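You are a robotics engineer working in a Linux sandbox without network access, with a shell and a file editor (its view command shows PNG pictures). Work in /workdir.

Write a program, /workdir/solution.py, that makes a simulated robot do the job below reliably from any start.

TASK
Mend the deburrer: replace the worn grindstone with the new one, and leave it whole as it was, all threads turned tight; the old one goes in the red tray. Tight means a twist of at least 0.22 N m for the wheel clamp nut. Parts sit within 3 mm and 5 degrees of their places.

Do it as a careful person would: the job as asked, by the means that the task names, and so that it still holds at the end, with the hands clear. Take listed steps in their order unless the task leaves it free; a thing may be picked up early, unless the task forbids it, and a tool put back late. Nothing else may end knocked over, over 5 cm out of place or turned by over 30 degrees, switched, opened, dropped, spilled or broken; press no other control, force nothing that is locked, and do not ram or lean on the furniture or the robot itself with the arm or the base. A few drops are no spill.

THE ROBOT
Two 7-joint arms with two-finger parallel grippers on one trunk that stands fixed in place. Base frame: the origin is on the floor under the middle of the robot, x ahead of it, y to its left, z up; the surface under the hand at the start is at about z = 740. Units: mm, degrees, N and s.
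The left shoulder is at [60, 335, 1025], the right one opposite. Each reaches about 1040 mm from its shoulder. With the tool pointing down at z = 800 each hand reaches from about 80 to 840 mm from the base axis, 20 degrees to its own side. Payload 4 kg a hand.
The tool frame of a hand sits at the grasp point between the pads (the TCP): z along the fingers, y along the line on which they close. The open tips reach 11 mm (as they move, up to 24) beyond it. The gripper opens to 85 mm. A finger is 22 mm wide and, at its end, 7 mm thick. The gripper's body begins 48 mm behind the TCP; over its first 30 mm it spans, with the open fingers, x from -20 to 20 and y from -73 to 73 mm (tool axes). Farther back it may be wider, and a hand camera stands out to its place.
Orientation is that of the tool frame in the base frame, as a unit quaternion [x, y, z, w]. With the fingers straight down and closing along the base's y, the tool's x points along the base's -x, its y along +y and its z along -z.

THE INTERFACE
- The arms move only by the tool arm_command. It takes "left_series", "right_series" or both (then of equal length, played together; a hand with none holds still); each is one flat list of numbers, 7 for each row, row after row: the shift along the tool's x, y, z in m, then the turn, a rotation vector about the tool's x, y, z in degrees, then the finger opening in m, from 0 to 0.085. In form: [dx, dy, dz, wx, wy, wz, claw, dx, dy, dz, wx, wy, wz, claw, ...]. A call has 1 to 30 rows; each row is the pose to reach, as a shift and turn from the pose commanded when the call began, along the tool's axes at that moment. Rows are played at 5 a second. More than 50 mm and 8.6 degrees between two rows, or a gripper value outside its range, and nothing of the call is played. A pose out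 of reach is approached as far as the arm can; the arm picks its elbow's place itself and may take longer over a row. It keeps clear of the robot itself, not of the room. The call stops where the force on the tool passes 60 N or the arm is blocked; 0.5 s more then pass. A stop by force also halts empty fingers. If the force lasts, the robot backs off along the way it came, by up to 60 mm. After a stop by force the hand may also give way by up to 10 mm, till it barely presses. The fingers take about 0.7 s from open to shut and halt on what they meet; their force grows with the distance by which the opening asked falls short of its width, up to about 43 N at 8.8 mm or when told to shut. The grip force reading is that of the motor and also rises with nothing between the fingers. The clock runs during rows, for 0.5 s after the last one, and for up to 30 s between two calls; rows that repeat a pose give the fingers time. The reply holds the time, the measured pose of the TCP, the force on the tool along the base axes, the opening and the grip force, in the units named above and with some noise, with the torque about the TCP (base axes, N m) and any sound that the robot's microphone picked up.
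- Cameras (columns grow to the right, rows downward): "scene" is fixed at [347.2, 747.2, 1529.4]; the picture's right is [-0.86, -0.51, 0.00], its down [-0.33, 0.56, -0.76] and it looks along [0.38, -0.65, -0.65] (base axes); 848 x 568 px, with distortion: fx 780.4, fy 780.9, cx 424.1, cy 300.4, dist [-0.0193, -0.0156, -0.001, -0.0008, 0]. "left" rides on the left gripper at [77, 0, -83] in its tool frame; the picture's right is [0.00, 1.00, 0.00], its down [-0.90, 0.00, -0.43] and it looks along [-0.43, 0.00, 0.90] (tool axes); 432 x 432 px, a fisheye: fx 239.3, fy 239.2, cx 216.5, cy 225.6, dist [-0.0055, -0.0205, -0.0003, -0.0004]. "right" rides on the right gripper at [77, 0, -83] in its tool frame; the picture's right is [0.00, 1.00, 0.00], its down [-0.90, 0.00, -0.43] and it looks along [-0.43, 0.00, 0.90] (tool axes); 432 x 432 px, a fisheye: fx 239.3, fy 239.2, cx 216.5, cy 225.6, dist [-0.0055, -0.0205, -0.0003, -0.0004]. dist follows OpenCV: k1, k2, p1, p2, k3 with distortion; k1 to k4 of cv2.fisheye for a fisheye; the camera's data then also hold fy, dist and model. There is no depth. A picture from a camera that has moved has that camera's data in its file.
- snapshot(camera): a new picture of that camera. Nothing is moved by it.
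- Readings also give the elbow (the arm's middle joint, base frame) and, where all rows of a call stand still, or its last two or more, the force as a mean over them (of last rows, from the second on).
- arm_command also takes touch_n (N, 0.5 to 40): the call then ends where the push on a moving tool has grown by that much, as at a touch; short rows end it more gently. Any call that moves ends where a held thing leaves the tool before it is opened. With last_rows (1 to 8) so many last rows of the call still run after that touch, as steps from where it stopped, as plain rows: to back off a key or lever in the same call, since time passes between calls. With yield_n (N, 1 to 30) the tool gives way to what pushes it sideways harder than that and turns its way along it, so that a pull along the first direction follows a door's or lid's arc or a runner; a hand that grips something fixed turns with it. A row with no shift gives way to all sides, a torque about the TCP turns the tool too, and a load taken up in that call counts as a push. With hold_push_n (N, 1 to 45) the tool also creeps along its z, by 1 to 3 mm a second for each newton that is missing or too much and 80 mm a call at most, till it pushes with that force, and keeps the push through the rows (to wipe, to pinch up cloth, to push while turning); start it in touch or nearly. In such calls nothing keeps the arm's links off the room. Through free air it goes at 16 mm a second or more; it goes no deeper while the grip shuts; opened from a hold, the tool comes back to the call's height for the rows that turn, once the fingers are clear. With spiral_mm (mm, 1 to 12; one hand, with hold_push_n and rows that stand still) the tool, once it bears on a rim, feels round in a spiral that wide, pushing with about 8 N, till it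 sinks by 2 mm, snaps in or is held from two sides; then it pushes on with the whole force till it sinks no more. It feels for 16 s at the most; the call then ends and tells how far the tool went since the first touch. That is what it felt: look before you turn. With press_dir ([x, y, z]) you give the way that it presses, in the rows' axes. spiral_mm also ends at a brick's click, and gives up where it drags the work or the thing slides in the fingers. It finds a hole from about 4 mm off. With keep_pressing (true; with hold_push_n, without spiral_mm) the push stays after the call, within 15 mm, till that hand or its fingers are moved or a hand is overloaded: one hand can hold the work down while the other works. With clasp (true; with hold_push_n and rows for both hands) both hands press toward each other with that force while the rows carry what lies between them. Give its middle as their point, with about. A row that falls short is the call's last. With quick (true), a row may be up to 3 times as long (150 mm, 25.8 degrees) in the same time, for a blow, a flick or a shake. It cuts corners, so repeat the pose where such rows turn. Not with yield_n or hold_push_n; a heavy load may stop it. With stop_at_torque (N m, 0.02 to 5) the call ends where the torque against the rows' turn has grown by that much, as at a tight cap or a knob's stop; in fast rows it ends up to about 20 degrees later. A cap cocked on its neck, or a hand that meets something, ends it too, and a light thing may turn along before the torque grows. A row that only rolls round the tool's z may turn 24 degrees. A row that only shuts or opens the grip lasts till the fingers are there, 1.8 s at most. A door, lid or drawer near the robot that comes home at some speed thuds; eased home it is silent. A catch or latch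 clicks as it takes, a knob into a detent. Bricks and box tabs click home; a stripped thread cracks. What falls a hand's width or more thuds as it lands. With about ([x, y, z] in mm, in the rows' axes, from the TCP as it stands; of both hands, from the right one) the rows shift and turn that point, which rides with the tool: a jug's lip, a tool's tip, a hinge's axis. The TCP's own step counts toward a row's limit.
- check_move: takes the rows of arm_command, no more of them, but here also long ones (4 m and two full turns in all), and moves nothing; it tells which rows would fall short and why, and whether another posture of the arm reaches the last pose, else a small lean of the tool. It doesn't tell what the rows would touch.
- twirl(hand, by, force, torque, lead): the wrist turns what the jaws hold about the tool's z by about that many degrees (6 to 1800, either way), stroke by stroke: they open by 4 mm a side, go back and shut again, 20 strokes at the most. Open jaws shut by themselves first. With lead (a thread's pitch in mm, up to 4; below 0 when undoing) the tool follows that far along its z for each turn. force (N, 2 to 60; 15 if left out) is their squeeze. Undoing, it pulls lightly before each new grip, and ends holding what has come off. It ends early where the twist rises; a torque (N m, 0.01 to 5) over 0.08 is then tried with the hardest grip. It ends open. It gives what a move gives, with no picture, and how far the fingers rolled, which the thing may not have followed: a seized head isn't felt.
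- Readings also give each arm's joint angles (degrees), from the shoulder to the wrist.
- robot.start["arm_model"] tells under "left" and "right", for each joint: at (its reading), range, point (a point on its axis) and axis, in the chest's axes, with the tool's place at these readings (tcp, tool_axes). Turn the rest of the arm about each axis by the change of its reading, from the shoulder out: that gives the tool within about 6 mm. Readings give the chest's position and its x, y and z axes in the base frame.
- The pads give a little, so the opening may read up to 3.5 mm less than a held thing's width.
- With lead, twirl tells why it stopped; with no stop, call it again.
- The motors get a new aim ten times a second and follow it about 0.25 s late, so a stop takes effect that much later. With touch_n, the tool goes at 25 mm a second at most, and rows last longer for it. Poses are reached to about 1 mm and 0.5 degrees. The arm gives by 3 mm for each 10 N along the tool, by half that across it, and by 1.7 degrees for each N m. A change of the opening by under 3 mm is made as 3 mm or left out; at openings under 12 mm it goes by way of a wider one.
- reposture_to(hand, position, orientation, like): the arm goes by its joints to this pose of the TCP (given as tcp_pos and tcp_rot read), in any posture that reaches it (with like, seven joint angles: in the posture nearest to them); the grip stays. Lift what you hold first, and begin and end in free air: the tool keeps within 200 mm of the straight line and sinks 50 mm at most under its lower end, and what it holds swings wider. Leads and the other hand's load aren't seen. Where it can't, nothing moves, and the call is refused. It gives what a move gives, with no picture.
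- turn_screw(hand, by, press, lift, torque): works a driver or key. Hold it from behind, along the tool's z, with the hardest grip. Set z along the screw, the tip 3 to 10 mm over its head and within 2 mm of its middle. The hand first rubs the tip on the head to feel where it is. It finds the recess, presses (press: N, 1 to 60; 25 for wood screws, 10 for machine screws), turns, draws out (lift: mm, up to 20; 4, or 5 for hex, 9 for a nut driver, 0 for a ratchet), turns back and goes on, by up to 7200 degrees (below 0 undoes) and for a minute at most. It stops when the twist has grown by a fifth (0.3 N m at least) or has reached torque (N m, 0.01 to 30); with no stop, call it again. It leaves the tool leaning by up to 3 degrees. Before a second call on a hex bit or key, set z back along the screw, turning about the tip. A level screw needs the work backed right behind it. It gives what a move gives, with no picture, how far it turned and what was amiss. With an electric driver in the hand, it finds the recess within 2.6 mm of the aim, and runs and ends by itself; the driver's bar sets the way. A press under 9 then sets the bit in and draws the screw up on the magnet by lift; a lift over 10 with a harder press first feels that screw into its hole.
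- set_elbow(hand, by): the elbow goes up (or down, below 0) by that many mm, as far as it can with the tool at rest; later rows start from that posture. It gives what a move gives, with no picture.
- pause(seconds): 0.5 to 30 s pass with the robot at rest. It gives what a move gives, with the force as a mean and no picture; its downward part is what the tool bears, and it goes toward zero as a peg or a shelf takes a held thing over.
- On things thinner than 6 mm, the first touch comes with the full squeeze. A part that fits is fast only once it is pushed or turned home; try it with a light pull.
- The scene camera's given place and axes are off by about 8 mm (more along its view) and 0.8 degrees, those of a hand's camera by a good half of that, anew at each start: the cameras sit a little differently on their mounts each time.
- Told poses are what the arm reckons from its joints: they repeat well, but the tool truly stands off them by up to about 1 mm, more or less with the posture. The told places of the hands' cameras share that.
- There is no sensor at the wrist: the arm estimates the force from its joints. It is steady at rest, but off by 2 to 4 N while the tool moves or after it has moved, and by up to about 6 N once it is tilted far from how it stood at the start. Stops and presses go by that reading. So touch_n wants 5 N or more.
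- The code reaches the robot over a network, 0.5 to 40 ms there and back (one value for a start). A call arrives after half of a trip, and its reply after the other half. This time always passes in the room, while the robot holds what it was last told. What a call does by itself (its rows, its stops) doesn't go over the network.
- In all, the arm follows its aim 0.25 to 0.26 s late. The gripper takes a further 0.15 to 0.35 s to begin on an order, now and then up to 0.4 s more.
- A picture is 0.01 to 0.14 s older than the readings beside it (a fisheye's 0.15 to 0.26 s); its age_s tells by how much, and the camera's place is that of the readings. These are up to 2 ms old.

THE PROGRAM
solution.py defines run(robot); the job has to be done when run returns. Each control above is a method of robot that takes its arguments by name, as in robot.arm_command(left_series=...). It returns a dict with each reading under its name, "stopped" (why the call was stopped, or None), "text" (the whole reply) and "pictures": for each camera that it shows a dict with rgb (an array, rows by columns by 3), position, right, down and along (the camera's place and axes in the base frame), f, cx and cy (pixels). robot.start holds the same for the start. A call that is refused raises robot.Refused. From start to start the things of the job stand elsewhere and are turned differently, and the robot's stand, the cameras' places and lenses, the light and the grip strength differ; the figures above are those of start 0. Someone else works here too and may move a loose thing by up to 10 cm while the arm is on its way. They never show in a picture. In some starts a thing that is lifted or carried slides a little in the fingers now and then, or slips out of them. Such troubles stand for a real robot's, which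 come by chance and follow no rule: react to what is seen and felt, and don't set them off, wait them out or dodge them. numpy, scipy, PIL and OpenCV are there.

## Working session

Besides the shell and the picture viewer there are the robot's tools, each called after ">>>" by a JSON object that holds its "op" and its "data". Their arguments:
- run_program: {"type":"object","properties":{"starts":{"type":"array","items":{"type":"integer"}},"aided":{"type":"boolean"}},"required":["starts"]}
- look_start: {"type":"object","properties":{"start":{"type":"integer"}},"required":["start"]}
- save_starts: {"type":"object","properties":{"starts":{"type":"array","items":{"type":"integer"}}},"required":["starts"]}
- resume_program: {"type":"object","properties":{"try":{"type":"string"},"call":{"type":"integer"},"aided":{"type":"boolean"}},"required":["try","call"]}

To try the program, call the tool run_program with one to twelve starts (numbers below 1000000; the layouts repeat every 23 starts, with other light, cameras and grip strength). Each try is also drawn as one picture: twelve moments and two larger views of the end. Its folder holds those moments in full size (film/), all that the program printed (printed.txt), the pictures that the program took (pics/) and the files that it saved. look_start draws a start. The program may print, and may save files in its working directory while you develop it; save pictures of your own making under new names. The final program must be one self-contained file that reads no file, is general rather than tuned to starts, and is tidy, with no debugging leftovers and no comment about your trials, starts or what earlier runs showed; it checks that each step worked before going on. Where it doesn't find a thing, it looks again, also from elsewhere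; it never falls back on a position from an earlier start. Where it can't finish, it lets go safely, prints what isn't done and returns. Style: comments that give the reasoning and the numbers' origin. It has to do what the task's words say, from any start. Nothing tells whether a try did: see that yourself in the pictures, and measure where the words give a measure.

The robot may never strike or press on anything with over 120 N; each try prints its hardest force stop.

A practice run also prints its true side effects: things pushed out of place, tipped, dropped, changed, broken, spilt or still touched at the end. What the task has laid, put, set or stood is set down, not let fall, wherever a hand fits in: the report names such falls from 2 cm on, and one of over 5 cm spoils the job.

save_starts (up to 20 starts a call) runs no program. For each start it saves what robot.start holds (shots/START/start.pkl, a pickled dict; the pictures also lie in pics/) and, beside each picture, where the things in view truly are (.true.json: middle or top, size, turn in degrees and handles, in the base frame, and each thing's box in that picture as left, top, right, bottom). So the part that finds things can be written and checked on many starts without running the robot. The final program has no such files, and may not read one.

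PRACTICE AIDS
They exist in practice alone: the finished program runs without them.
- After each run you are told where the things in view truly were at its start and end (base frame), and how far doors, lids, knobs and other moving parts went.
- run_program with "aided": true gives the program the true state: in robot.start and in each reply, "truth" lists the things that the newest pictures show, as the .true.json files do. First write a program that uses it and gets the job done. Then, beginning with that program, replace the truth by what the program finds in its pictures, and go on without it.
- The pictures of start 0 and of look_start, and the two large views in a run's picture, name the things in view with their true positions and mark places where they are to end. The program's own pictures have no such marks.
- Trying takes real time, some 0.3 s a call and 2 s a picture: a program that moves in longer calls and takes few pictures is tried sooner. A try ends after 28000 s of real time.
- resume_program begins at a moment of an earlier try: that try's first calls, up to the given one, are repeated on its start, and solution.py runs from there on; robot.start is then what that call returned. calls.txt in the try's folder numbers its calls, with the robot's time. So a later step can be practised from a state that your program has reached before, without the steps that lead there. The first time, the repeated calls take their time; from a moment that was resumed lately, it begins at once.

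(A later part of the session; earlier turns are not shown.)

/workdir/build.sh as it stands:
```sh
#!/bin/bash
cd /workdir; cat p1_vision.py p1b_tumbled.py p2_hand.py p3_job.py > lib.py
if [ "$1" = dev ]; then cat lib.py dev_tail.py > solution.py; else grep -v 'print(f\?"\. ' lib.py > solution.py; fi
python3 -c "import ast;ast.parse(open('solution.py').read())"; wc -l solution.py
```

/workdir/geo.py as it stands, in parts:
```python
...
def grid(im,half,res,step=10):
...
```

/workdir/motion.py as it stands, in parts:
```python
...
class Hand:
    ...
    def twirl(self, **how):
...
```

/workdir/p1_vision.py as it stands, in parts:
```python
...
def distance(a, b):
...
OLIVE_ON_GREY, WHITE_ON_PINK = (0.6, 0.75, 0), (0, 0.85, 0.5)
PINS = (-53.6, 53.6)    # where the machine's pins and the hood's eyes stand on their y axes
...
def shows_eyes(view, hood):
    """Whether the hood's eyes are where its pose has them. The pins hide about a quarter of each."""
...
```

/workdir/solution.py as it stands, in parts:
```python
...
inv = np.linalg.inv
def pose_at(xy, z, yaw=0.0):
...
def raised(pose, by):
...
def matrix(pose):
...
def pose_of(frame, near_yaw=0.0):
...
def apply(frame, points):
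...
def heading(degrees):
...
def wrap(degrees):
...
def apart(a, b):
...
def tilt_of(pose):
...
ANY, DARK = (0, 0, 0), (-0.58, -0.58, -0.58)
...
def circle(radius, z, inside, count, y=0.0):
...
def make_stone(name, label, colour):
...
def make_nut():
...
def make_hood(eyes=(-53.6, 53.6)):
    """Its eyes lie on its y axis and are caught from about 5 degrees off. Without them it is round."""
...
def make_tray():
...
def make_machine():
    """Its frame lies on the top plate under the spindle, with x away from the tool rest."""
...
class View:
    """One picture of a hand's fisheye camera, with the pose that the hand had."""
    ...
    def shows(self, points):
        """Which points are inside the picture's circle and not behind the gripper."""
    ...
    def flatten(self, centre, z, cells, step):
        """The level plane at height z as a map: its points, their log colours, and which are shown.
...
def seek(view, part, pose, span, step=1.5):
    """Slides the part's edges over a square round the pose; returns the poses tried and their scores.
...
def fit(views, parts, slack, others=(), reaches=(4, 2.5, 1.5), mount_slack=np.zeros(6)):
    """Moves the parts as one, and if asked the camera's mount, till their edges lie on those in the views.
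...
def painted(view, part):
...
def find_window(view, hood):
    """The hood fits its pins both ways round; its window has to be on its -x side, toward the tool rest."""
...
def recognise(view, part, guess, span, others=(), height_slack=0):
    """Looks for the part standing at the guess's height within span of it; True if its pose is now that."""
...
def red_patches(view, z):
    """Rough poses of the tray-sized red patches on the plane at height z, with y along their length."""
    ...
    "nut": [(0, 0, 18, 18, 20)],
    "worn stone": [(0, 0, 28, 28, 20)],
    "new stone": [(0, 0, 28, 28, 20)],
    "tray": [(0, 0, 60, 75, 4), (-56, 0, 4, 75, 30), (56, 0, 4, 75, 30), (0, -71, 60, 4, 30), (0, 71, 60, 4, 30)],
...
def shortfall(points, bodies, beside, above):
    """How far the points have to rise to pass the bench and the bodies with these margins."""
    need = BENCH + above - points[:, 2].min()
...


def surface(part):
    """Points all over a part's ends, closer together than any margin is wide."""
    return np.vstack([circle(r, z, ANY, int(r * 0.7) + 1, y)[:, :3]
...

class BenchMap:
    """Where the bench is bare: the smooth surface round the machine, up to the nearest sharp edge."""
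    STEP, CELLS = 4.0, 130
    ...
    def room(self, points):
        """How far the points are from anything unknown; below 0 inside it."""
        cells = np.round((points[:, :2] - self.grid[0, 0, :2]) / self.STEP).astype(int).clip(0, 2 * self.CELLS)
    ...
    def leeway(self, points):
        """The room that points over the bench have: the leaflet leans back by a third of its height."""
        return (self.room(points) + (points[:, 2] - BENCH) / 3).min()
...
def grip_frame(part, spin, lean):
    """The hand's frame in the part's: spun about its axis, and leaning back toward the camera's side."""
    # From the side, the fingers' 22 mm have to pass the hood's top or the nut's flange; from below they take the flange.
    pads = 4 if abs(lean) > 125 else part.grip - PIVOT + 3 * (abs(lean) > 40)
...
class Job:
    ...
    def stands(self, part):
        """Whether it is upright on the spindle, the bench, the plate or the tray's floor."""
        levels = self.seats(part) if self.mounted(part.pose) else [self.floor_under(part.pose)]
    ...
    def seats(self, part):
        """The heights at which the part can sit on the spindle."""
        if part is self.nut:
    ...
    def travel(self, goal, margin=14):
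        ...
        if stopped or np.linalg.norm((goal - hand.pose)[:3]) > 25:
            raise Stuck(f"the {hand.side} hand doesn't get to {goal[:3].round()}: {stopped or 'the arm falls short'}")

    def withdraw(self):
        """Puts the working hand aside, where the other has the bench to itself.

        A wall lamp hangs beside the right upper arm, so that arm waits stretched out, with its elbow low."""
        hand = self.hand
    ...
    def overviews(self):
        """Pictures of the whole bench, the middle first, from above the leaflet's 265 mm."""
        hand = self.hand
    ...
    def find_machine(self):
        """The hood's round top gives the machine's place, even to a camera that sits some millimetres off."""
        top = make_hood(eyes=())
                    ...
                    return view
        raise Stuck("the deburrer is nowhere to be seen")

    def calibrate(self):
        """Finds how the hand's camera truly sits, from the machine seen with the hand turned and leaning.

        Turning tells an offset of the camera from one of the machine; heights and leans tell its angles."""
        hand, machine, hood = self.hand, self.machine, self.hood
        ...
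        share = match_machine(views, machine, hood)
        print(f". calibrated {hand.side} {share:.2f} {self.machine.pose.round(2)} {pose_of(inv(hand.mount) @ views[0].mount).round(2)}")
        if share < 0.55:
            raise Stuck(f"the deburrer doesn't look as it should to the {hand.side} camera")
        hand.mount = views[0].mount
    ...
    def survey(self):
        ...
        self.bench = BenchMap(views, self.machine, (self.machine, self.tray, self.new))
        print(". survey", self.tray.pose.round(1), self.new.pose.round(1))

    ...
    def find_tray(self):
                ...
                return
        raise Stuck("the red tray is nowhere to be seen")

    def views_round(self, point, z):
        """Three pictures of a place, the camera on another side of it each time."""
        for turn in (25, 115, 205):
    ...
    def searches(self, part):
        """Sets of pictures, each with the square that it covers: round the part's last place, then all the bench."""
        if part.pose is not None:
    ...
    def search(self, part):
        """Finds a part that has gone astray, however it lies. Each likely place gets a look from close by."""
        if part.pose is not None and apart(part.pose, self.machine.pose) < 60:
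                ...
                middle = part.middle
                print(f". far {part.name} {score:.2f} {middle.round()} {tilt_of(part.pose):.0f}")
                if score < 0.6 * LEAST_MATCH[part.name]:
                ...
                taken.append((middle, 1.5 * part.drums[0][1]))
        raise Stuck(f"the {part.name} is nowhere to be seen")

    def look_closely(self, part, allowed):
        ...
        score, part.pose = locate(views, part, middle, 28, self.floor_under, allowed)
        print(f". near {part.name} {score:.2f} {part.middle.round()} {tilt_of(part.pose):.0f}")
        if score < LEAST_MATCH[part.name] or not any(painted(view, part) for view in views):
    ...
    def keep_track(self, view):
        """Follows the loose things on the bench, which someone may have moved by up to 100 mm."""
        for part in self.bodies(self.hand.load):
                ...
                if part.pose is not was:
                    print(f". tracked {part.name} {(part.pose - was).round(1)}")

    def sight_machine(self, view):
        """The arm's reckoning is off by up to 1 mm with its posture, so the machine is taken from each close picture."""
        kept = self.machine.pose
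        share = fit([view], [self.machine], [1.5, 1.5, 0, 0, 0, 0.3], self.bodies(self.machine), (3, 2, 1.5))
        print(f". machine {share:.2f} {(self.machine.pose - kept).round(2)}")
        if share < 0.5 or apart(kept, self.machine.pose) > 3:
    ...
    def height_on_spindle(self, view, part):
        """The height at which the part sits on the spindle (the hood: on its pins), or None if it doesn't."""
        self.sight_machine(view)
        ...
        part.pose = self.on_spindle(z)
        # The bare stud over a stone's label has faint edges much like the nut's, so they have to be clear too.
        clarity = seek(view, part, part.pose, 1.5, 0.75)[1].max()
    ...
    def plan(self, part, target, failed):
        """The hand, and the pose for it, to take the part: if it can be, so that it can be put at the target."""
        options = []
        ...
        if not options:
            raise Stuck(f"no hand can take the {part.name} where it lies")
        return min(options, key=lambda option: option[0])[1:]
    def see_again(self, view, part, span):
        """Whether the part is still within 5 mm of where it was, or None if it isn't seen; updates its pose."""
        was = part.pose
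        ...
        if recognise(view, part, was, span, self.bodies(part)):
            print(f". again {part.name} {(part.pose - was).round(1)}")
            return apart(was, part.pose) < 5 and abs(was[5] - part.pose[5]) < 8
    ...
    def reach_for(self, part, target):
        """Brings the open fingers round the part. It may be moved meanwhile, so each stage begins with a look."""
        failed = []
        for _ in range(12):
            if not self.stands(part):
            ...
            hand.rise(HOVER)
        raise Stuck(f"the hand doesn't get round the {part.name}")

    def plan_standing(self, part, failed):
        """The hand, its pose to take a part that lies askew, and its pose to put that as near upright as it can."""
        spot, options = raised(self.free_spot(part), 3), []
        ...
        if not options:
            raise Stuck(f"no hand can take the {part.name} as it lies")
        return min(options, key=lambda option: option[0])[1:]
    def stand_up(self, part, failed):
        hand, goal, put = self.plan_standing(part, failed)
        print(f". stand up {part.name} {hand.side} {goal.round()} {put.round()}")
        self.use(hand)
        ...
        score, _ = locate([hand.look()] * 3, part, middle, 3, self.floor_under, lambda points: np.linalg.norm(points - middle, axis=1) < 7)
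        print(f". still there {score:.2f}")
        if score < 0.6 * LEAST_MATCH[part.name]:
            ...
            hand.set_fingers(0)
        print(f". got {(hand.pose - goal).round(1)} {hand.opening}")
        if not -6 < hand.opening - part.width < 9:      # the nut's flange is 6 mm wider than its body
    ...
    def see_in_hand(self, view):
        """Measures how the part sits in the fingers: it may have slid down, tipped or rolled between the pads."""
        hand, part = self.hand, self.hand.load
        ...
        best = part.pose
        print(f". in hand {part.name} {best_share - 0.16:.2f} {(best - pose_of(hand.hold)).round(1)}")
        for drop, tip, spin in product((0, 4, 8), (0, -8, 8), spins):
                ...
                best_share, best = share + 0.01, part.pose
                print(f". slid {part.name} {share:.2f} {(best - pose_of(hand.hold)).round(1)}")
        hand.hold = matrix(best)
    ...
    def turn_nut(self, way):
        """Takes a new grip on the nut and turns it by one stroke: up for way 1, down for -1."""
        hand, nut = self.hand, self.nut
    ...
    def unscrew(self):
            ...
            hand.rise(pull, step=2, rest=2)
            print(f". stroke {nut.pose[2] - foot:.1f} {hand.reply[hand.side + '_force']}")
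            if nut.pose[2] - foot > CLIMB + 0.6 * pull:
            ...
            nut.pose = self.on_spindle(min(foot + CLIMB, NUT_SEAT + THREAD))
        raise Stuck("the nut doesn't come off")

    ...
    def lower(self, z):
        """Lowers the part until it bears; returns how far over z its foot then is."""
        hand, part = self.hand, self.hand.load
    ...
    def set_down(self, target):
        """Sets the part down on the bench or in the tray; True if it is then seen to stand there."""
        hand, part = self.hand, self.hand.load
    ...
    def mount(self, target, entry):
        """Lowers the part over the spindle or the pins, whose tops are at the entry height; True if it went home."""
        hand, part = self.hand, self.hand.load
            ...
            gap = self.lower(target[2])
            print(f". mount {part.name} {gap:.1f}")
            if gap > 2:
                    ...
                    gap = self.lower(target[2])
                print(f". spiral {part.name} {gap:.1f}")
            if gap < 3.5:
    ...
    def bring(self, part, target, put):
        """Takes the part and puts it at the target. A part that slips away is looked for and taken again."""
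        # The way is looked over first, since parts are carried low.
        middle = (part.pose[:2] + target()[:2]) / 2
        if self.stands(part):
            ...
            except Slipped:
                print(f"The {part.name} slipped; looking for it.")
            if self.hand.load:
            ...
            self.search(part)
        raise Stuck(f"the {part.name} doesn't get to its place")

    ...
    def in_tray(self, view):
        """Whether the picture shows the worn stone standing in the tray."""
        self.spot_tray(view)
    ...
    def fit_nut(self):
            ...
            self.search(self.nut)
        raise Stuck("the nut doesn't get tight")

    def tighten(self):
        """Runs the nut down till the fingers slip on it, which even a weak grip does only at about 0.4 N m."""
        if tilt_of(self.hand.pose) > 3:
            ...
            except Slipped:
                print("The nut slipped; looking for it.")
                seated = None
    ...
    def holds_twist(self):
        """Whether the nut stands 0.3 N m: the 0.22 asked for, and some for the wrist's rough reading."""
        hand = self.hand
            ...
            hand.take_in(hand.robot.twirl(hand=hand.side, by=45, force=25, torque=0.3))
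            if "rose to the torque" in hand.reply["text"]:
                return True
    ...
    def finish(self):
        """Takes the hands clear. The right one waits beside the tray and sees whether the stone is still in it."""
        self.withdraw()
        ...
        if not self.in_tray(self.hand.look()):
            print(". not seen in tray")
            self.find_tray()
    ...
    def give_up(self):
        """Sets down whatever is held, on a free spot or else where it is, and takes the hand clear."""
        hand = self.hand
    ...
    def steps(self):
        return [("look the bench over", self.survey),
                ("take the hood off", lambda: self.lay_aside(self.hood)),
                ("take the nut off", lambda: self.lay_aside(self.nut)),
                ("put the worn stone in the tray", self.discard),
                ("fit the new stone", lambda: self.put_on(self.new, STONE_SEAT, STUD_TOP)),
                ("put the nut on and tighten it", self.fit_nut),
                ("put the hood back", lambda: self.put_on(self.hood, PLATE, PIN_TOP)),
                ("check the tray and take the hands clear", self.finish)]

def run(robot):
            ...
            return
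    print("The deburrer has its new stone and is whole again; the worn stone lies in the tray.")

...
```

```bash
cd /workdir && cat > p3_job.py <<'E'


# ---------------------------------------------------------------- the room on the bench

BENCH = 740.0
PLATE = BENCH + 70          # the machine's top plate
STONE_SEAT = PLATE + 14     # the flange under the stone
NUT_SEAT = STONE_SEAT + 20
STUD_TOP = PLATE + 50
PIN_TOP = PLATE + 27
TRAY_FLOOR = BENCH + 4
CARRY = BENCH + 38          # a part's foot at this height clears the tray and the other small parts
ASKEW = 13.0                # a part that is tilted by more isn't taken for one that stands

# Bodies as boxes in their own frames: (middle x, middle y, half length, half width, top).
BOXES = {
    "machine": [(2.5, 0, 78, 85, 0), (0, 0, 14, 104, -63), (-63, 0, 11, 30, 18),    # plate, feet, tool rest
                (0, 0, 17, 17, 14), (0, 0, 5, 5, 50), *((0, y, 3, 3, 27) for y in PINS)],
    "hood": [(0, 0, 39, 39, 65), (0, 0, 12, 12, 87), (0, 0, 10, 64, 15)],
    "nut": [(0, 0, 18, 18, 20)],
    "worn stone": [(0, 0, 28, 28, 20)],
    "new stone": [(0, 0, 28, 28, 20)],
    "tray": [(0, 0, 60, 75, 4), (-56, 0, 4, 75, 30), (56, 0, 4, 75, 30), (0, -71, 60, 4, 30), (0, 71, 60, 4, 30)],
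}


def surface(part):
    """Points all over a part's ends, closer together than any margin is wide."""
    return np.vstack([circle(r, z, ANY, int(r * 0.7) + 1, y)[:, :3]
                      for y, radius, *ends in part.drums for z in ends for r in np.arange(radius, 0, -10)])


def shortfall(points, bodies, beside, above):
    """How far the points have to rise to pass the bench and the bodies with these margins."""
    need = BENCH + above - points[:, 2].min()
    for body in bodies:
        pose, boxes = body.pose, BOXES[body.name]
        if tilt_of(pose) > ASKEW:
            size = distance(apply(matrix(pose), surface(body)), body.middle).max()
            pose, boxes = np.r_[body.middle, 0, 0, 0], [(0, 0, size, size, size)]
        local = apply(inv(matrix(pose)), points)
        for x, y, half_x, half_y, top in boxes:
            outside = np.maximum(np.abs(local[:, :2] - [x, y]) - [half_x, half_y], 0)
            over = np.hypot(*outside.T) < beside
            if over.any():
                need = max(need, top + above - local[over, 2].min())
    return need


def covers(body, points, margin=0):
    """Which points are over or under the body's first box."""
    x, y, half_x, half_y, _ = BOXES[body.name][0]
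    local = apply(inv(matrix(body.pose)), points[..., :3])
    return (np.abs(local[..., 0] - x) < half_x + margin) & (np.abs(local[..., 1] - y) < half_y + margin)


class BenchMap:
    """Where the bench is bare: the smooth surface round the machine, up to the nearest sharp edge."""
    STEP, CELLS = 4.0, 130

    def __init__(self, views, machine, known):
        bare = False
        for view in views:
            self.grid, colours, shown = view.flatten(machine.pose, BENCH, self.CELLS, self.STEP)
            smooth = cv2.GaussianBlur(colours, (0, 0), 0.8)
            # Shadows on the bench change by under 4 % from cell to cell, outlines and print by far more.
            calm = shown & (np.abs(cv2.Laplacian(smooth, cv2.CV_32F)).max(2) < 0.025)
            calm &= np.hypot(*np.gradient(smooth.mean(2))) < 0.05
            calm = cv2.erode(calm.astype(np.uint8), np.ones((3, 3), np.uint8))
            _, regions = cv2.connectedComponents(calm, connectivity=4)
            around = regions[(np.abs(apart(self.grid, machine.pose) - 180) < 50) & (calm > 0)]
            if len(around):
                bare = bare | (regions == np.bincount(around).argmax())
        # The things of the job are reckoned with by their own shapes, wherever they are by then.
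        for body in known:
            bare = bare | covers(body, self.grid, 40)
        # Specks on the bench are no obstacles, and narrow smooth strips off it are no bench.
        bare = cv2.morphologyEx(bare.astype(np.uint8), cv2.MORPH_CLOSE, np.ones((5, 5), np.uint8))
        bare = cv2.morphologyEx(bare, cv2.MORPH_OPEN, np.ones((13, 13), np.uint8))
        self.distance = self.STEP * (cv2.distanceTransform(bare, cv2.DIST_L2, 3)
                                     - cv2.distanceTransform(1 - bare, cv2.DIST_L2, 3))

    def room(self, points):
        """How far the points are from anything unknown; below 0 inside it."""
        cells = np.round((points[:, :2] - self.grid[0, 0, :2]) / self.STEP).astype(int).clip(0, 2 * self.CELLS)
        return self.distance[cells[:, 0], cells[:, 1]]

    def leeway(self, points):
        """The room that points over the bench have: the leaflet leans back by a third of its height."""
        return (self.room(points) + (points[:, 2] - BENCH) / 3).min()


# ---------------------------------------------------------------- the job

PIVOT = 14.0                # the pads touch a part this far beyond the TCP
HOVER = 45.0                # from so high over its grip, the camera sees a part whole beside the fingers
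THREAD = 9.0                # the nut rises so far before it is off its thread: 6 turns of 1.5 mm
STROKE = 270                # the wrist turns the nut by so much with one grip
CLIMB = 1.5 * STROKE / 360
SPINS = np.arange(0, 360, 15)
# The least score of locate that counts as seeing a part from close by; stray edges reach about 0.2.
LEAST_MATCH = {"hood": 0.22, "nut": 0.24, "worn stone": 0.33, "new stone": 0.33}


def grip_frame(part, spin, lean):
    """The hand's frame in the part's: spun about its axis, and leaning back toward the camera's side."""
    # From the side, the 22 mm wide fingers must pass the hood's top or the nut's flange; from below they take the flange.
    pads = 4 if abs(lean) > 125 else part.grip - PIVOT + 3 * (abs(lean) > 40)
    return matrix(pose_at((0, 0), pads, spin)) @ matrix([0, 0, 0, 0, -lean, 0]) @ matrix(pose_at((0, 0), PIVOT))


def leaning(xy, z, yaw, lean):
    return pose_of(matrix(pose_at(xy, z, yaw)) @ matrix([0, 0, 0, 0, -lean, 0]), yaw)


def times_failed(failed, hand, goal):
    return sum(hand is other and abs(goal[5] - yaw) < 25 for other, yaw in failed)


class Job:
    def __init__(self, robot):
        self.hands = [Hand(robot, "right"), Hand(robot, "left")]
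        self.hand = self.hands[1]   # the one at work; the other waits aside
        self.machine, self.tray = make_machine(), make_tray()
        self.hood, self.nut = make_hood(), make_nut()
        self.worn = make_stone("worn stone", OLIVE_ON_GREY, grey)
        self.new = make_stone("new stone", WHITE_ON_PINK, pink)
        self.bench = None

    def bodies(self, but=None):
        every = (self.machine, self.tray, self.hood, self.nut, self.worn, self.new)
        return [body for body in every if body.pose is not None and body is not but]

    def on_spindle(self, z):
        return pose_at(self.machine.pose, z, self.machine.pose[5])

    def mounted(self, pose):
        return apart(pose, self.machine.pose) < 4

    def seats(self, part):
        """The heights at which the part can sit on the spindle."""
        if part is self.nut:
            return np.arange(NUT_SEAT, NUT_SEAT + THREAD + 1, 1.5)
        return [PLATE if part is self.hood else STONE_SEAT]

    def floor_under(self, points):
        return np.where(covers(self.tray, points), TRAY_FLOOR, np.where(covers(self.machine, points), PLATE, BENCH))

    def stands(self, part):
        """Whether it is upright on the spindle, the bench, the plate or the tray's floor."""
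        levels = self.seats(part) if self.mounted(part.pose) else [self.floor_under(part.pose)]
        return tilt_of(part.pose) < ASKEW and np.abs(np.array(levels) - part.pose[2]).min() < 4

    # ------------------------------------------------------------ getting about

    def travel(self, goal, margin=14):
        """Takes the hand to the pose over whatever stands between.

        A part is carried no higher than it has to go, so that it can't fall far.
        Empty fingers stay above the hood's 87 mm, wherever that may stand."""
        hand, part = self.hand, self.hand.load
        points, lowest = hull(max(hand.asked, hand.opening)), CARRY
        if part:
            points = np.vstack([points, apply(hand.hold, surface(part))])
        else:
            lowest, margin = BENCH + 125, 25
        length = apart(hand.pose, goal)
        count = int(max(length / 12, np.linalg.norm((goal - hand.pose)[3:]) / 7, 1)) + 1
        path, along = np.linspace(hand.pose, goal, count), np.linspace(0, length, count)
        for _ in range(4):
            floors = []
            for pose in path:
                placed = apply(matrix(pose), points)
                need = max(lowest - placed[:, 2].min(), shortfall(placed, self.bodies(part), margin + 4, margin))
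                floors.append(pose[2] + (need if part else max(need, 0)))
            path[:, 2] = (np.array(floors) - np.abs(along - along[:, None])).max(1)    # ramps of 45 degrees
            # Where the raised way is out of reach, it is bent toward the shoulder.
            beyond = np.array([hand.stretch(pose) - REACH for pose in path]).clip(0)
            if beyond.max() < 4:
                break
            path[:, :2] -= 1.2 * beyond[:, None] * heading(hand.bearing(path.T))
        bends = np.r_[True, np.linalg.norm(np.diff(path[:, :3], 2, axis=0), axis=1) > 1, True]
        stopped = hand.follow([*path[bends], goal], step=22 if part else 35)
        if stopped or distance(goal, hand.pose) > 25:
            raise Stuck(f"the {hand.side} hand doesn't get to {goal[:3].round()}: {stopped or 'the arm falls short'}")

    def withdraw(self):
        """Puts the working hand aside, where the other has the bench to itself.

        A wall lamp hangs beside the right upper arm, so that arm waits stretched out, with its elbow low."""
        hand = self.hand
        if hand.side == "left":
            spot, z = hand.shoulder[:2] + [410, 85], BENCH + 320
        else:
            spot, z = np.array([hand.shoulder[0] + 630, self.machine.pose[1] - 300]), BENCH + 240
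        hand.asked = OPEN
        self.travel(pose_at(spot, z, hand.easy_yaw(spot)))

    def use(self, hand):
        if hand is not self.hand:
            self.withdraw()
            self.hand = hand

    def view_from(self, xy, z, yaw=None, lean=0.0, tip=0):
        """Looks from about there. An arm that is too short tips its hand out by up to tip degrees, then stays nearer."""
        hand = self.hand
        pose = leaning(xy, z, hand.easy_yaw(xy) if yaw is None else yaw, lean)
        bearing = hand.bearing(xy)
        for _ in range(90):
            points = apply(matrix(pose), hull(OPEN))
            by_leaflet = self.bench and pose[2] < BENCH + 290 and self.bench.leeway(points) < 10
            if by_leaflet or shortfall(points, self.bodies(), 12, 10) > 0:
                pose[2] += 10
            elif hand.reaches(pose):
                break
            elif apart(pose, hand.shoulder) < 400:
                pose[:2] += 5 * heading(bearing)
            elif tilt_of(pose) < tip:
                pose[3:5] += 2 * heading(bearing - 90)
            else:
                pose[:2] -= 5 * heading(bearing)
        hand.asked = OPEN
        self.travel(pose)
        return hand.look()

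    # ------------------------------------------------------------ getting to know the bench

    def overviews(self):
        """Pictures of the whole bench, the middle first, from above the leaflet's 265 mm."""
        hand = self.hand
        for inward, turn in ((28, 25), (48, 25), (15, 25), (15, 205), (48, 205)):
            spot = hand.shoulder[:2] + 600 * heading(-hand.sign * inward)
            yield self.view_from(spot, BENCH + 290, hand.bearing(spot) + hand.sign * turn)

    def find_machine(self):
        """The hood's round top gives the machine's place, even to a camera that sits some millimetres off."""
        top = make_hood(eyes=())
        for view in self.overviews():
            if recognise(view, top, pose_at(view.hand[:2, 3], PLATE), 330, height_slack=8):
                top.pose[2] = PLATE
                if recognise(self.view_from(top.pose, BENCH + 280), top, top.pose, 40, height_slack=8):
                    self.machine.pose = pose_at(top.pose, PLATE)
                    return view
        raise Stuck("the deburrer is nowhere to be seen")

    def calibrate(self):
        """Finds how the hand's camera truly sits, from the machine seen with the hand turned and leaning.

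        Turning tells an offset of the camera from one of the machine; heights and leans tell its angles."""
        hand, machine = self.hand, self.machine
        bearing, views = hand.bearing(machine.pose), []
        for aside, z, turn, lean in ((-45, 165, 25, 0), (0, 130, 110, 0), (0, 130, 195, 0),
                                     (45, 150, 50, 0), (0, 125, 25, 20), (0, 112, 25, 0)):
            spot = machine.pose[:2] + aside * heading(bearing + 90)
            views.append(self.view_from(spot, PLATE + z, bearing + hand.sign * turn, lean))
        share = match_machine(views, machine, self.hood)
        print(f". calibrated {hand.side} {share:.2f} {self.machine.pose.round(2)} {pose_of(inv(hand.mount) @ views[0].mount).round(2)}")
        if share < 0.55:
            raise Stuck(f"the deburrer doesn't look as it should to the {hand.side} camera")
        hand.mount = views[0].mount
        return views

    def survey(self):
        views = []
        for hand in self.hands:
            hand.untwist()
        for hand in self.hands:
            self.use(hand)
            overview = self.find_machine() if self.machine.pose is None else next(self.overviews())
            views += [overview] + self.calibrate()
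            overview.mount = hand.mount
        self.worn.pose, self.nut.pose = self.on_spindle(STONE_SEAT), self.on_spindle(NUT_SEAT)
        if not any(self.spot_tray(view) for view in views):
            self.find_tray()
        if not any(recognise(view, self.new, pose_at(view.hand[:2, 3] + [60, 0], BENCH), 380) for view in views):
            self.search(self.new)
        self.bench = BenchMap(views, self.machine, (self.machine, self.tray, self.new))
        print(". survey", self.tray.pose.round(1), self.new.pose.round(1))

    # ------------------------------------------------------------ finding things

    def spot_tray(self, view):
        guesses = [(pose_at(xy, BENCH, yaw), 40) for xy, yaw in red_patches(view, BENCH + 29)]
        if self.tray.pose is not None:
            guesses.insert(0, (self.tray.pose, 120))
        return any(recognise_tray(view, self.tray, guess, span, self.bodies(self.tray)) for guess, span in guesses)

    def find_tray(self):
        for hand in self.hands:
            self.use(hand)
            if any(self.spot_tray(view) for view in self.overviews()):
                return
        raise Stuck("the red tray is nowhere to be seen")

    def views_round(self, point, z):
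        """Three pictures of a place, the camera on another side of it each time."""
        hand = self.hand
        return [self.view_from(point, z, hand.bearing(point) + hand.sign * turn, tip=30) for turn in (25, 115, 205)]

    def searches(self, part):
        """Sets of pictures, each with the square that it covers: round the part's last place, then all the bench."""
        if part.pose is not None:
            last = pose_at(part.middle, BENCH + 30)
            yield self.views_round(last, PLATE + 160), last, 330
        for hand in sorted(self.hands, key=lambda hand: hand is not self.hand):
            self.use(hand)
            yield list(self.overviews()), pose_at(self.machine.pose, BENCH + 30), 450

    def search(self, part):
        """Finds a part that has gone astray, however it lies. Each likely place gets a look from close by."""
        if part.pose is not None and apart(part.pose, self.machine.pose) < 60:
            if self.height_on_spindle(self.view_from(self.machine.pose, PLATE + 140), part):
                return
        ruled_out = [(body.middle, 0.9 * body.drums[0][1]) for body in self.bodies(part) if body.width]

        def allowed(points):
            free = np.all([distance(points, middle) > radius for middle, radius in ruled_out], 0)
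            # The leaflet has pictures of the parts on it, so only the bare bench counts.
            return free & (self.bench.room(points) > 5 if self.bench else True)

        for views, around, span in self.searches(part):
            for _ in range(4):
                score, part.pose = locate(views, part, around, span, self.floor_under, allowed)
                middle = part.middle
                print(f". far {part.name} {score:.2f} {middle.round()} {tilt_of(part.pose):.0f}")
                if score < 0.6 * LEAST_MATCH[part.name]:
                    break
                if np.mean([painted(view, part) for view in views]) > 0.3 and self.look_closely(part, allowed):
                    return
                ruled_out.append((middle, 1.1 * part.drums[0][1]))
        raise Stuck(f"the {part.name} is nowhere to be seen")

    def look_closely(self, part, allowed):
        """Whether the part is indeed about where its pose has it; makes the pose exact."""
        middle = part.middle
        if apart(self.hand.shoulder, middle) > 700:     # beyond that the hand has to tip
            self.use(min(self.hands, key=lambda hand: apart(hand.shoulder, middle) + 20 * (hand is not self.hand)))
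        views = self.views_round(middle, middle[2] + part.height / 2 + 70)
        score, part.pose = locate(views, part, middle, 28, self.floor_under, allowed)
        print(f". near {part.name} {score:.2f} {part.middle.round()} {tilt_of(part.pose):.0f}")
        if score < LEAST_MATCH[part.name] or not any(painted(view, part) for view in views):
            return False
        if tilt_of(part.pose) < ASKEW:
            if apart(part.pose, self.machine.pose) < 8 and self.height_on_spindle(views[0], part):
                return True
            floor = self.floor_under(part.pose)
            if abs(part.pose[2] - floor) < 5:
                part.pose = pose_at(part.middle, floor)
                any(recognise(view, part, part.pose, 10, self.bodies(part)) for view in views)
        return True

    def keep_track(self, view):
        """Follows the loose things on the bench, which someone may have moved by up to 100 mm."""
        for part in self.bodies(self.hand.load):
            was = part.pose
            find, points = (recognise_tray, part.edges) if part is self.tray else (recognise, part.paint and part.paint[0])
            if was[2] < BENCH + 10 and tilt_of(was) < ASKEW and view.shows(apply(matrix(was), points[:, :3])).all():
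                any(find(view, part, was, span, self.bodies(part)) for span in (20, 120))
                if apart(was, part.pose) < 5:   # within the error of a picture from afar
                    part.pose = was
                print(f". tracked {part.name} {(part.pose - was).round(1)}") if part.pose is not was else None

    def sight_machine(self, view):
        """The arm's reckoning is off by up to 1 mm with its posture, so the machine is taken from each close picture."""
        kept = self.machine.pose
        share = fit([view], [self.machine], [1.5, 1.5, 0, 0, 0, 0.3], self.bodies(self.machine), (3, 2, 1.5))
        print(f". machine {share:.2f} {(self.machine.pose - kept).round(2)}")
        if share < 0.5 or apart(kept, self.machine.pose) > 3:
            self.machine.pose = kept

    def height_on_spindle(self, view, part):
        """The height at which the part sits on the spindle (the hood: on its pins), or None if it doesn't."""
        self.sight_machine(view)
        kept, matches = part.pose, []
        for z in self.seats(part):
            part.pose = self.on_spindle(z)
            matches.append((fit([view], [part], [0.2, 0.2, 2, 0, 0, 0], self.bodies(part), (2.5, 1.5)), part.pose[2]))
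        share, z = max(matches)
        part.pose = self.on_spindle(z)
        # The bare stud over a stone's label has faint edges much like the nut's, so they have to be clear too.
        clarity = seek(view, part, part.pose, 1.5, 0.75)[1].max()
        print(f". on spindle {part.name} {share:.2f} {clarity:.2f} {z:.1f} {part is not self.hood or shows_eyes(view, part)}")
        if share > 0.5 and share * clarity > 0.2 and painted(view, part):
            if part is not self.hood or shows_eyes(view, part):
                return z
        part.pose = kept
        return None

    def see_again(self, view, part, span):
        """Whether the part is still within 5 mm of where it was, or None if it isn't seen; updates its pose."""
        was = part.pose
        if self.mounted(was) and self.height_on_spindle(view, part):
            return True
        # The hood may also stand round the spindle with its eyes beside the pins.
        if (part is self.hood or not self.mounted(was)) and recognise(view, part, was, span, self.bodies(part)):
            print(f". again {part.name} {(part.pose - was).round(1)}")
            return apart(was, part.pose) < 5 and abs(was[5] - part.pose[5]) < 8
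        return None

    # ------------------------------------------------------------ taking hold
    # Choices are made by costs, in which 1 is about a millimetre of room.

    def hand_poses(self, hand, part, pose, spins, lean, points, spare=0):
        """For each spin with which the hand, whose points these are, can work on the part there: a cost and a pose."""
        options = {}
        for spin in spins:
            frame = matrix(pose) @ grip_frame(part, spin, lean)
            goal = pose_of(frame, hand.middle_yaw(pose))
            # A part has to rise 62 mm from the plate to be off the stud.
            if not (hand.reaches(goal, spare) and hand.reaches(raised(goal, 62), spare)):
                continue
            placed = apply(frame, points)
            gaps = [gap for gap in (3, 7, 12, 20) if shortfall(placed, self.bodies(part), gap, 1.5) <= 0]
            if gaps:
                room = 1.5 * max(gaps) + min(self.bench.leeway(placed), 25)
                options[spin] = abs(goal[5] - hand.easy_yaw(pose)) / 10 - room, goal
        return options

    def plan(self, part, target, failed=()):
        """The hand, and the pose for it, to take the part: if it can be, so that it can be put at the target."""
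        options, spins = [], SPINS - (0 if part is self.hood else part.pose[5])
        # A lean lets an arm reach farther, but the nut is turned by an upright hand.
        for hand, lean in product(self.hands, [0] if part is self.nut and self.mounted(part.pose) else [0, 10, 18]):
            puts = self.hand_poses(hand, part, target, spins, lean, hull(part.width + 16), 15)
            takes = self.hand_poses(hand, part, part.pose, spins, lean, hull(part.width + 22))
            for spin, (cost, goal) in takes.items():
                if part is self.hood:
                    # Held with the eyes beside the fingers, both are in sight and a lean doesn't matter.
                    cost += 60 * abs(np.sin(np.radians(spin))) + 100 * (spin not in puts)
                cost += 100 * (not puts) + 3 * lean + 5 * (hand is not self.hand) + apart(hand.shoulder, target) / 20
                options.append((cost + 40 * times_failed(failed, hand, goal), hand, goal))
        if not options:
            raise Stuck(f"no hand can take the {part.name} where it lies")
        return min(options, key=lambda option: option[0])[1:]

    def reach_for(self, part, target):
        """Brings the open fingers round the part. It may be moved meanwhile, so each stage begins with a look.

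        The target, where the part is to go, is a function, since that may change too."""
        failed = []
        for _ in range(12):
            if not self.stands(part):
                self.stand_up(part, failed)
                self.search(part)
                continue
            hand, goal = self.plan(part, target(), failed)
            self.use(hand)
            grip = inv(matrix(part.pose)) @ matrix(goal)
            hand.asked = OPEN
            self.travel(raised(goal, HOVER))
            view = hand.look()
            seen = self.see_again(view, part, 120)
            self.keep_track(view)
            if seen is None:
                self.search(part)
            if not seen:
                continue
            hand.asked = part.width + 22
            goal = pose_of(matrix(part.pose) @ grip, goal[5])
            hand.move(raised(goal, HOVER - 10), rest=3)
            if hand.move(goal, step=5, touch_n=15) or distance(goal, hand.pose) > 3:
                failed.append((hand, goal[5]))
            else:
                view = hand.look()
                seen = self.see_again(view, part, 20)
                if seen and (part is not self.hood or self.mounted(part.pose) or find_window(view, part)):
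                    goal = pose_of(matrix(part.pose) @ grip, goal[5])
                    if apart(goal, hand.pose) > 0.8:
                        hand.move(goal)
                    return
            hand.rise(HOVER)
        raise Stuck(f"the hand doesn't get round the {part.name}")

    def plan_standing(self, part, failed):
        """The hand, its pose to take a part that lies askew, and its pose to put that as near upright as it can."""
        spot, options = raised(self.free_spot(part), 3), []
        most = 180 if part is self.nut else 90      # a nut on its head is stood up in two goes
        way_in = np.vstack([hull(part.width + 18), hull(part.width + 22) + [0, 0, 28], hull(OPEN) + [0, 0, 55]])
        spins = SPINS + np.degrees(np.arctan2(part.pose[4], part.pose[3])) - part.pose[5]
        for hand, lean in product(self.hands, range(-most, most + 1, 10)):
            # The camera keeps off the bench up to 30 degrees; on its back the hand lies down to 60.
            put_lean = np.clip(lean, -60, 30)
            puts = self.hand_poses(hand, part, spot, SPINS, put_lean, hull(part.width + 22), 15)
            takes = self.hand_poses(hand, part, part.pose, spins, lean, way_in)
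            # What is left of the tilt, the part has to tip back through by itself: the hood does from 30 degrees.
            rest = abs(lean - put_lean)
            for (cost, goal), (put_cost, put) in product(takes.values(), puts.values()):
                cost += put_cost / 2 + rest + 2 * max(rest - 20, 0) + 0.3 * (tilt_of(goal) + tilt_of(put))
                # The fingers should close level, and the left arm has no wall beside it.
                cost += 0.6 * abs(np.degrees(np.arcsin(matrix(goal)[2, 1]))) + 10 * (hand.side == "right")
                cost += 40 * times_failed(failed, hand, goal) + abs(put[5] - goal[5]) / 20
                if tilt_of(goal) < 62:
                    options.append((cost, hand, goal, put))
        if not options:
            raise Stuck(f"no hand can take the {part.name} as it lies")
        return min(options, key=lambda option: option[0])[1:]

    def stand_up(self, part, failed):
        """One try at standing a part on its foot, on a free spot."""
        hand, goal, put = self.plan_standing(part, failed)
        print(f". stand up {part.name} {hand.side} {goal.round()} {put.round()}")
        self.use(hand)
        before, middle = pose_of(matrix(goal) @ matrix(pose_at((0, 0), 55)), goal[5]), part.middle
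        hand.asked = OPEN
        self.travel(before)
        score, _ = locate([hand.look()] * 3, part, middle, 3, self.floor_under, lambda at: distance(at, middle) < 7)
        print(f". still there {score:.2f}")
        if score < 0.6 * LEAST_MATCH[part.name]:
            return
        hand.asked = part.width + 22
        hand.move(before, rest=3)
        hand.move(goal, step=5, touch_n=10)
        if distance(goal, hand.pose) < 6:
            hand.set_fingers(0)
        print(f". got {(hand.pose - goal).round(1)} {hand.opening}")
        if not -6 < hand.opening - part.width < 9:      # the nut's flange is 6 mm wider than its body
            failed.append((hand, goal[5]))
            hand.set_fingers(part.width + 22)
            hand.move(before, step=10)
            return
        hand.load, hand.hold = part, inv(matrix(hand.pose)) @ matrix(part.pose)
        if hand.rise(45, step=5, touch_n=25):
            failed.append((hand, goal[5]))
            hand.move(goal, step=4, touch_n=8)
        else:
            self.travel(raised(put, 45), margin=35)     # the hood's eyes may point any way
            hand.rise(put[2] - 7 - hand.pose[2], step=4, touch_n=8)
        hand.let_go(part.width + 22)
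        hand.rise(HOVER, step=12)

    def close_on(self, part):
        hand = self.hand
        hand.set_fingers(0)
        # The pads give, so the opening may read up to 3.5 mm less than the part is wide.
        if not -4.5 < hand.opening - part.width < 2.5:
            hand.set_fingers(part.width + 22)
            raise Slipped
        hand.load, hand.hold = part, inv(matrix(hand.pose)) @ matrix(part.pose)

    def see_in_hand(self, view):
        """Measures how the part sits in the fingers: it may have slid down, tipped or rolled between the pads."""
        hand, part = self.hand, self.hand.load
        held = View(view.lens, np.zeros(6), view.opening, view.mount)      # in the hand's frame
        spins = (0, -5, 5, -10, 10) if part.turns else (0,)
        part.pose = pose_of(hand.hold)
        # One picture tells depth poorly, so a slide has to match clearly better than no change.
        best_share = fit([held], [part], [1, 1, 0, 0, 0, 2 * bool(part.turns)]) + 0.16
        best = part.pose
        print(f". in hand {part.name} {best_share - 0.16:.2f} {(best - pose_of(hand.hold)).round(1)}")
        for drop, tip, spin in product((0, 4, 8), (0, -8, 8), spins):
            slide = matrix([0, 0, -PIVOT - drop, 0, tip, 0]) @ matrix(pose_at((0, 0), PIVOT))
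            part.pose = pose_of(slide @ hand.hold @ matrix(pose_at((0, 0), 0, spin)))
            share = fit([held], [part], [6, 1, 3, 0.5, 5, 3 * bool(part.turns)], reaches=(8, 5, 3, 2, 1.5))
            if share > best_share:
                best_share, best = share + 0.01, part.pose
                print(f". slid {part.name} {share:.2f} {(best - pose_of(hand.hold)).round(1)}")
        hand.hold = matrix(best)
        part.pose = pose_of(view.hand @ hand.hold)

    def take(self, part, target):
        self.reach_for(part, target)
        hand = self.hand
        if part is self.nut and self.mounted(part.pose):
            self.unscrew()
        else:
            self.close_on(part)
            self.see_in_hand(hand.look())
        # Straight up, until the foot is off the spindle or the pins. A part that catches is put back.
        taken_at = hand.pose
        clear = STUD_TOP + 14 if self.mounted(part.pose) else max(part.pose[2] + 20, CARRY)
        if hand.rise(clear - part.pose[2], step=5, touch_n=25):
            hand.move(taken_at, step=4, touch_n=8)
            hand.let_go(part.width + 22)
            raise Slipped
        view = hand.look()
        self.see_in_hand(view)
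        self.keep_track(view)

    def turn_nut(self, way):
        """Takes a new grip on the nut and turns it by one stroke: up for way 1, down for -1."""
        hand, nut = self.hand, self.nut
        begin = hand.middle_yaw(nut.pose) - 20 * hand.sign - way * STROKE / 2
        hand.roll(begin - hand.pose[5])
        hand.settle(pose_at(self.machine.pose, nut.pose[2] + nut.grip, begin))
        self.close_on(nut)
        hand.rise(way * CLIMB)      # the arm's give takes this up until the nut has followed
        hand.roll(way * STROKE)

    def unscrew(self):
        """A light pull ends each stroke, and lifts the nut once its thread has ended: after 8 of them."""
        hand, nut = self.hand, self.nut
        pull = 4.0      # the arm gives 3 mm for 10 N, so this pulls with about 13 N
        for _ in range(16):
            foot = nut.pose[2]
            self.turn_nut(1)
            hand.rise(pull, step=2, rest=2)
            print(f". stroke {nut.pose[2] - foot:.1f} {hand.reply[hand.side + '_force']}")
            if nut.pose[2] - foot > CLIMB + 0.6 * pull:
                return
            hand.let_go(nut.width + 14)
            nut.pose = self.on_spindle(min(foot + CLIMB, NUT_SEAT + THREAD))
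        raise Stuck("the nut doesn't come off")

    # ------------------------------------------------------------ putting down

    def carry(self, target, height):
        """Carries the part upright to that height over the target; False if this grip can't put it there."""
        hand, part = self.hand, self.hand.load
        grip = pose_of(inv(hand.hold))
        spins = [grip[5]] if part is self.hood and self.mounted(target) else SPINS
        lean = -(heading(grip[5] + 90) @ grip[3:5])
        options = []
        for cost, goal in self.hand_poses(hand, part, target, spins, lean, hull(part.width + 16)).values():
            # The hood is kept facing as it belongs, so that one grip brings it back.
            turn = wrap(goal[5] - grip[5] - target[5]) if part is self.hood else (goal[5] - hand.pose[5]) / 3
            options.append((cost + abs(turn) / 3, goal))
        if not options:
            return False
        goal = min(options, key=lambda option: option[0])[1]
        turned = pose_at(target, target[2] + height, goal[5] - grip[5])
        self.travel(pose_of(matrix(turned) @ inv(hand.hold), goal[5]))
        return True

    def lower(self, z):
        """Lowers the part until it bears; returns how far over z its foot then is."""
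        hand, part = self.hand, self.hand.load
        # The force reading wanders by 2 to 4 N, so a touch is 8 N; that is 2.5 mm of the arm's give.
        hand.rise(z - 4 - part.pose[2], step=4, rest=0, touch_n=8)
        return part.pose[2] - z

    def release(self, z):
        hand, part = self.hand, self.hand.load
        part.pose[2:5] = z, 0, 0
        hand.let_go(part.width + 16)
        hand.asked = part.width + 22
        hand.rise(HOVER + 3, step=12)
        hand.asked = OPEN

    def set_down(self, target):
        """Sets the part down on the bench or in the tray; True if it is then seen to stand there."""
        hand, part = self.hand, self.hand.load
        if not self.carry(target, CARRY - target[2]):
            return False
        self.see_in_hand(hand.look())
        for _ in range(3):      # the wandering reading may tell of a touch too soon
            if abs(self.lower(target[2])) < 2.5:
                break
        print(f". down {part.name} {part.pose[2] - target[2]:.1f}")
        self.release(target[2])
        return self.see_again(hand.look(), part, 30)

    def free_spot(self, part):
        """The bare spot nearest to the machine with room for the part, and 110 mm for the hand round it."""
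        spots = self.bench.grid[::4, ::4].reshape(-1, 3)
        room = self.bench.room(spots)
        for body in self.bodies(part):
            size = {"machine": 95, "tray": 80, "hood": 55}.get(body.name, 30)
            room = np.minimum(room, apart(spots, body.pose) - size)
        reach = apart(spots, self.hand.shoulder)
        cost = apart(spots, self.machine.pose) + 0.3 * reach + 4 * (110 - room).clip(0)
        cost += 5 * (330 - reach).clip(0) + 5 * (reach - 640).clip(0)       # where an upright hand works well
        cost += 3 * (self.machine.pose[1] - 90 - spots[:, 1]).clip(0)       # farther right, the elbow nears the lamp
        return pose_at(spots[cost.argmin()], BENCH, self.machine.pose[5])

    def line_up(self, height):
        """Brings the part's foot to that height over the spindle, by what the camera shows of both."""
        hand, part = self.hand, self.hand.load
        for _ in range(6):
            view = hand.look()
            self.see_in_hand(view)
            self.sight_machine(view)
            over = self.on_spindle(height)
            over[5] = part.pose[5] + (wrap(over[5] - part.pose[5]) if part is self.hood else 0)
            miss = part.pose - over
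            print(". miss", miss.round(2))
            # The bores catch from 1.5 mm off, the hood's eyes from 1 degree. A move misses by about 0.5 mm.
            if np.hypot(*miss[:2]) < 0.6 and abs(miss[2]) < 2 and tilt_of(miss) < 1 and abs(miss[5]) < 0.5:
                return
            goal = pose_of(matrix(over) @ inv(hand.hold), hand.pose[5])
            hand.follow([np.r_[goal[:2], max(goal[2], hand.pose[2]), goal[3:]], goal], step=6, touch_n=10)

    def mount(self, target, entry):
        """Lowers the part over the spindle or the pins, whose tops are at the entry height; True if it went home."""
        hand, part = self.hand, self.hand.load
        if not self.carry(target, STUD_TOP + 14 - target[2]):
            return False
        for _ in range(4):
            self.line_up(entry + 6)
            gap = self.lower(target[2])
            print(f". mount {part.name} {gap:.1f}")
            if gap > 2:     # it bears on a rim
                hand.follow([], rest=3, hold_push_n=10, spiral_mm=4)
                gap = part.pose[2] - target[2]
                if gap > 2:
                    gap = self.lower(target[2])
                print(f". spiral {part.name} {gap:.1f}")
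            if gap < 3.5:
                part.pose[:2] = self.machine.pose[:2]
                self.release(target[2])
                z = self.height_on_spindle(hand.look(), part)
                return z is not None and abs(z - target[2]) < 2
            hand.rise(entry + 8 - part.pose[2], step=5)
        return False

    # ------------------------------------------------------------ the steps

    def bring(self, part, target, put):
        """Takes the part and puts it at the target. A part that slips away is looked for and taken again.

        One that can't be put there as it is held is set down for a new grip, or for the other hand."""
        if self.stands(part):
            self.use(self.plan(part, target())[0])
        # The way is looked over first, since parts are carried low.
        middle = (part.pose[:2] + target()[:2]) / 2
        self.keep_track(self.view_from(middle - 40 * heading(self.hand.bearing(middle)), BENCH + 250))
        for _ in range(8):
            try:
                self.take(part, target)
                if put(target()):
                    return
                if self.hand.load and self.set_down(self.free_spot(part)):
                    continue
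            except Slipped:
                print(f"The {part.name} slipped; looking for it.")
            if self.hand.load:
                break
            self.search(part)
        raise Stuck(f"the {part.name} doesn't get to its place")

    def lay_aside(self, part):
        self.bring(part, lambda: self.free_spot(part), self.set_down)

    def put_on(self, part, z, entry):
        self.bring(part, lambda: self.on_spindle(z), lambda target: self.mount(target, entry))

    def in_tray(self, view):
        """Whether the picture shows the worn stone standing in the tray."""
        self.spot_tray(view)
        return self.see_again(view, self.worn, 30) is not None and covers(self.tray, self.worn.pose)

    def discard(self):
        def in_the_middle():
            return pose_at(self.tray.pose, TRAY_FLOOR)

        def put(target):
            if not self.carry(target, 70):
                return False
            self.spot_tray(self.hand.look())    # it may have been moved meanwhile
            print(". tray", (self.tray.pose - target).round(1))
            return self.set_down(in_the_middle()) and self.in_tray(self.view_from(self.tray.pose, BENCH + 170))

        self.bring(self.worn, in_the_middle, put)

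    def fit_nut(self):
        """A nut that doesn't run down or get tight is taken off and put on anew."""
        for _ in range(3):
            self.put_on(self.nut, NUT_SEAT + THREAD, STUD_TOP)
            tight = self.tighten()
            self.hand.rise(HOVER)
            if tight:
                return
            self.search(self.nut)
        raise Stuck("the nut doesn't get tight")

    def tighten(self):
        """Runs the nut down till the fingers slip on it, which even a weak grip does only at about 0.4 N m."""
        if tilt_of(self.hand.pose) > 3:
            self.reach_for(self.nut, lambda: self.nut.pose)
        hand, nut = self.hand, self.nut
        hand.asked = nut.width + 14
        for _ in range(14):
            seated, slipped = nut.pose[2] < NUT_SEAT + 0.6, False
            try:
                self.turn_nut(-1)
            except Slipped:
                print("The nut slipped; looking for it.")
                slipped = True
            hand.let_go(nut.width + 14)
            foot = self.height_on_spindle(hand.look(), nut)
            if foot is None:
                if slipped:
                    return False
                nut.pose = self.on_spindle(max(nut.pose[2], NUT_SEAT))
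            elif seated and not slipped and foot < NUT_SEAT + 1.2 and self.holds_twist():
                return True
        return False

    def holds_twist(self):
        """Whether the nut stands 0.3 N m: the 0.22 asked for, and some for the wrist's rough reading."""
        hand = self.hand
        hand.roll(hand.middle_yaw(self.nut.pose) - hand.pose[5])
        for _ in range(3):
            hand.settle(pose_at(self.machine.pose, NUT_SEAT + self.nut.grip, hand.pose[5]))
            hand.take_in(hand.robot.twirl(hand=hand.side, by=45, force=25, torque=0.3))
            if "rose to the torque" in hand.reply["text"]:
                return True
        return False

    def finish(self):
        """Takes the hands clear. The right one waits beside the tray and sees whether the stone is still in it."""
        self.withdraw()
        self.hand = self.hands[0]
        if not self.in_tray(self.hand.look()):
            print(". not seen in tray")
            self.find_tray()
            self.search(self.worn)
            if not covers(self.tray, self.worn.pose):
                self.discard()
            self.withdraw()

    def give_up(self):
        """Sets down whatever is held, on a free spot or else where it is, and takes the hand clear."""
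        hand = self.hand
        with suppress(Slipped, Stuck, hand.robot.Refused):
            if hand.load:
                self.set_down(self.free_spot(hand.load))
        with suppress(Slipped, Stuck, hand.robot.Refused):
            if hand.load:
                self.lower(BENCH)
        hand.let_go(OPEN)
        hand.rise(max(BENCH + 260 - hand.pose[2], 0))

    def steps(self):
        return [("look the bench over", self.survey),
                ("take the hood off", lambda: self.lay_aside(self.hood)),
                ("take the nut off", lambda: self.lay_aside(self.nut)),
                ("put the worn stone in the tray", self.discard),
                ("fit the new stone", lambda: self.put_on(self.new, STONE_SEAT, STUD_TOP)),
                ("put the nut on and tighten it", self.fit_nut),
                ("put the hood back", lambda: self.put_on(self.hood, PLATE, PIN_TOP)),
                ("check the tray and take the hands clear", self.finish)]


def run(robot):
    job = Job(robot)
    steps = job.steps()
    for number, (name, step) in enumerate(steps):
        try:
            step()
            print(". done", name)
        except Exception as trouble:    # whatever the trouble is, nothing may stay in the fingers
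            print(f"Stopped: {trouble!r}. Not done: {', '.join(name for name, _ in steps[number:])}.")
            job.give_up()
            return
    print("The deburrer has its new stone and is whole again; the worn stone lies in the tray.")
E
./build.sh; awk 'length>120{print FILENAME": "FNR": "length}' solution.py; python3 -m pyflakes solution.py 2>&1 | head; grep -n 'print(' solution.py
```

```text
1526 solution.py
solution.py: 326: 121
solution.py: 809: 122
solution.py: 907: 121
solution.py: 1054: 123
solution.py: 1061: 121
python3.13: No module named pyflakes
1408:                print(f"The {part.name} slipped; looking for it.")
1459:                print("The nut slipped; looking for it.")
1523:            print(f"Stopped: {trouble!r}. Not done: {', '.join(name for name, _ in steps[number:])}.")
1526:    print("The deburrer has its new stone and is whole again; the worn stone lies in the tray.")
```

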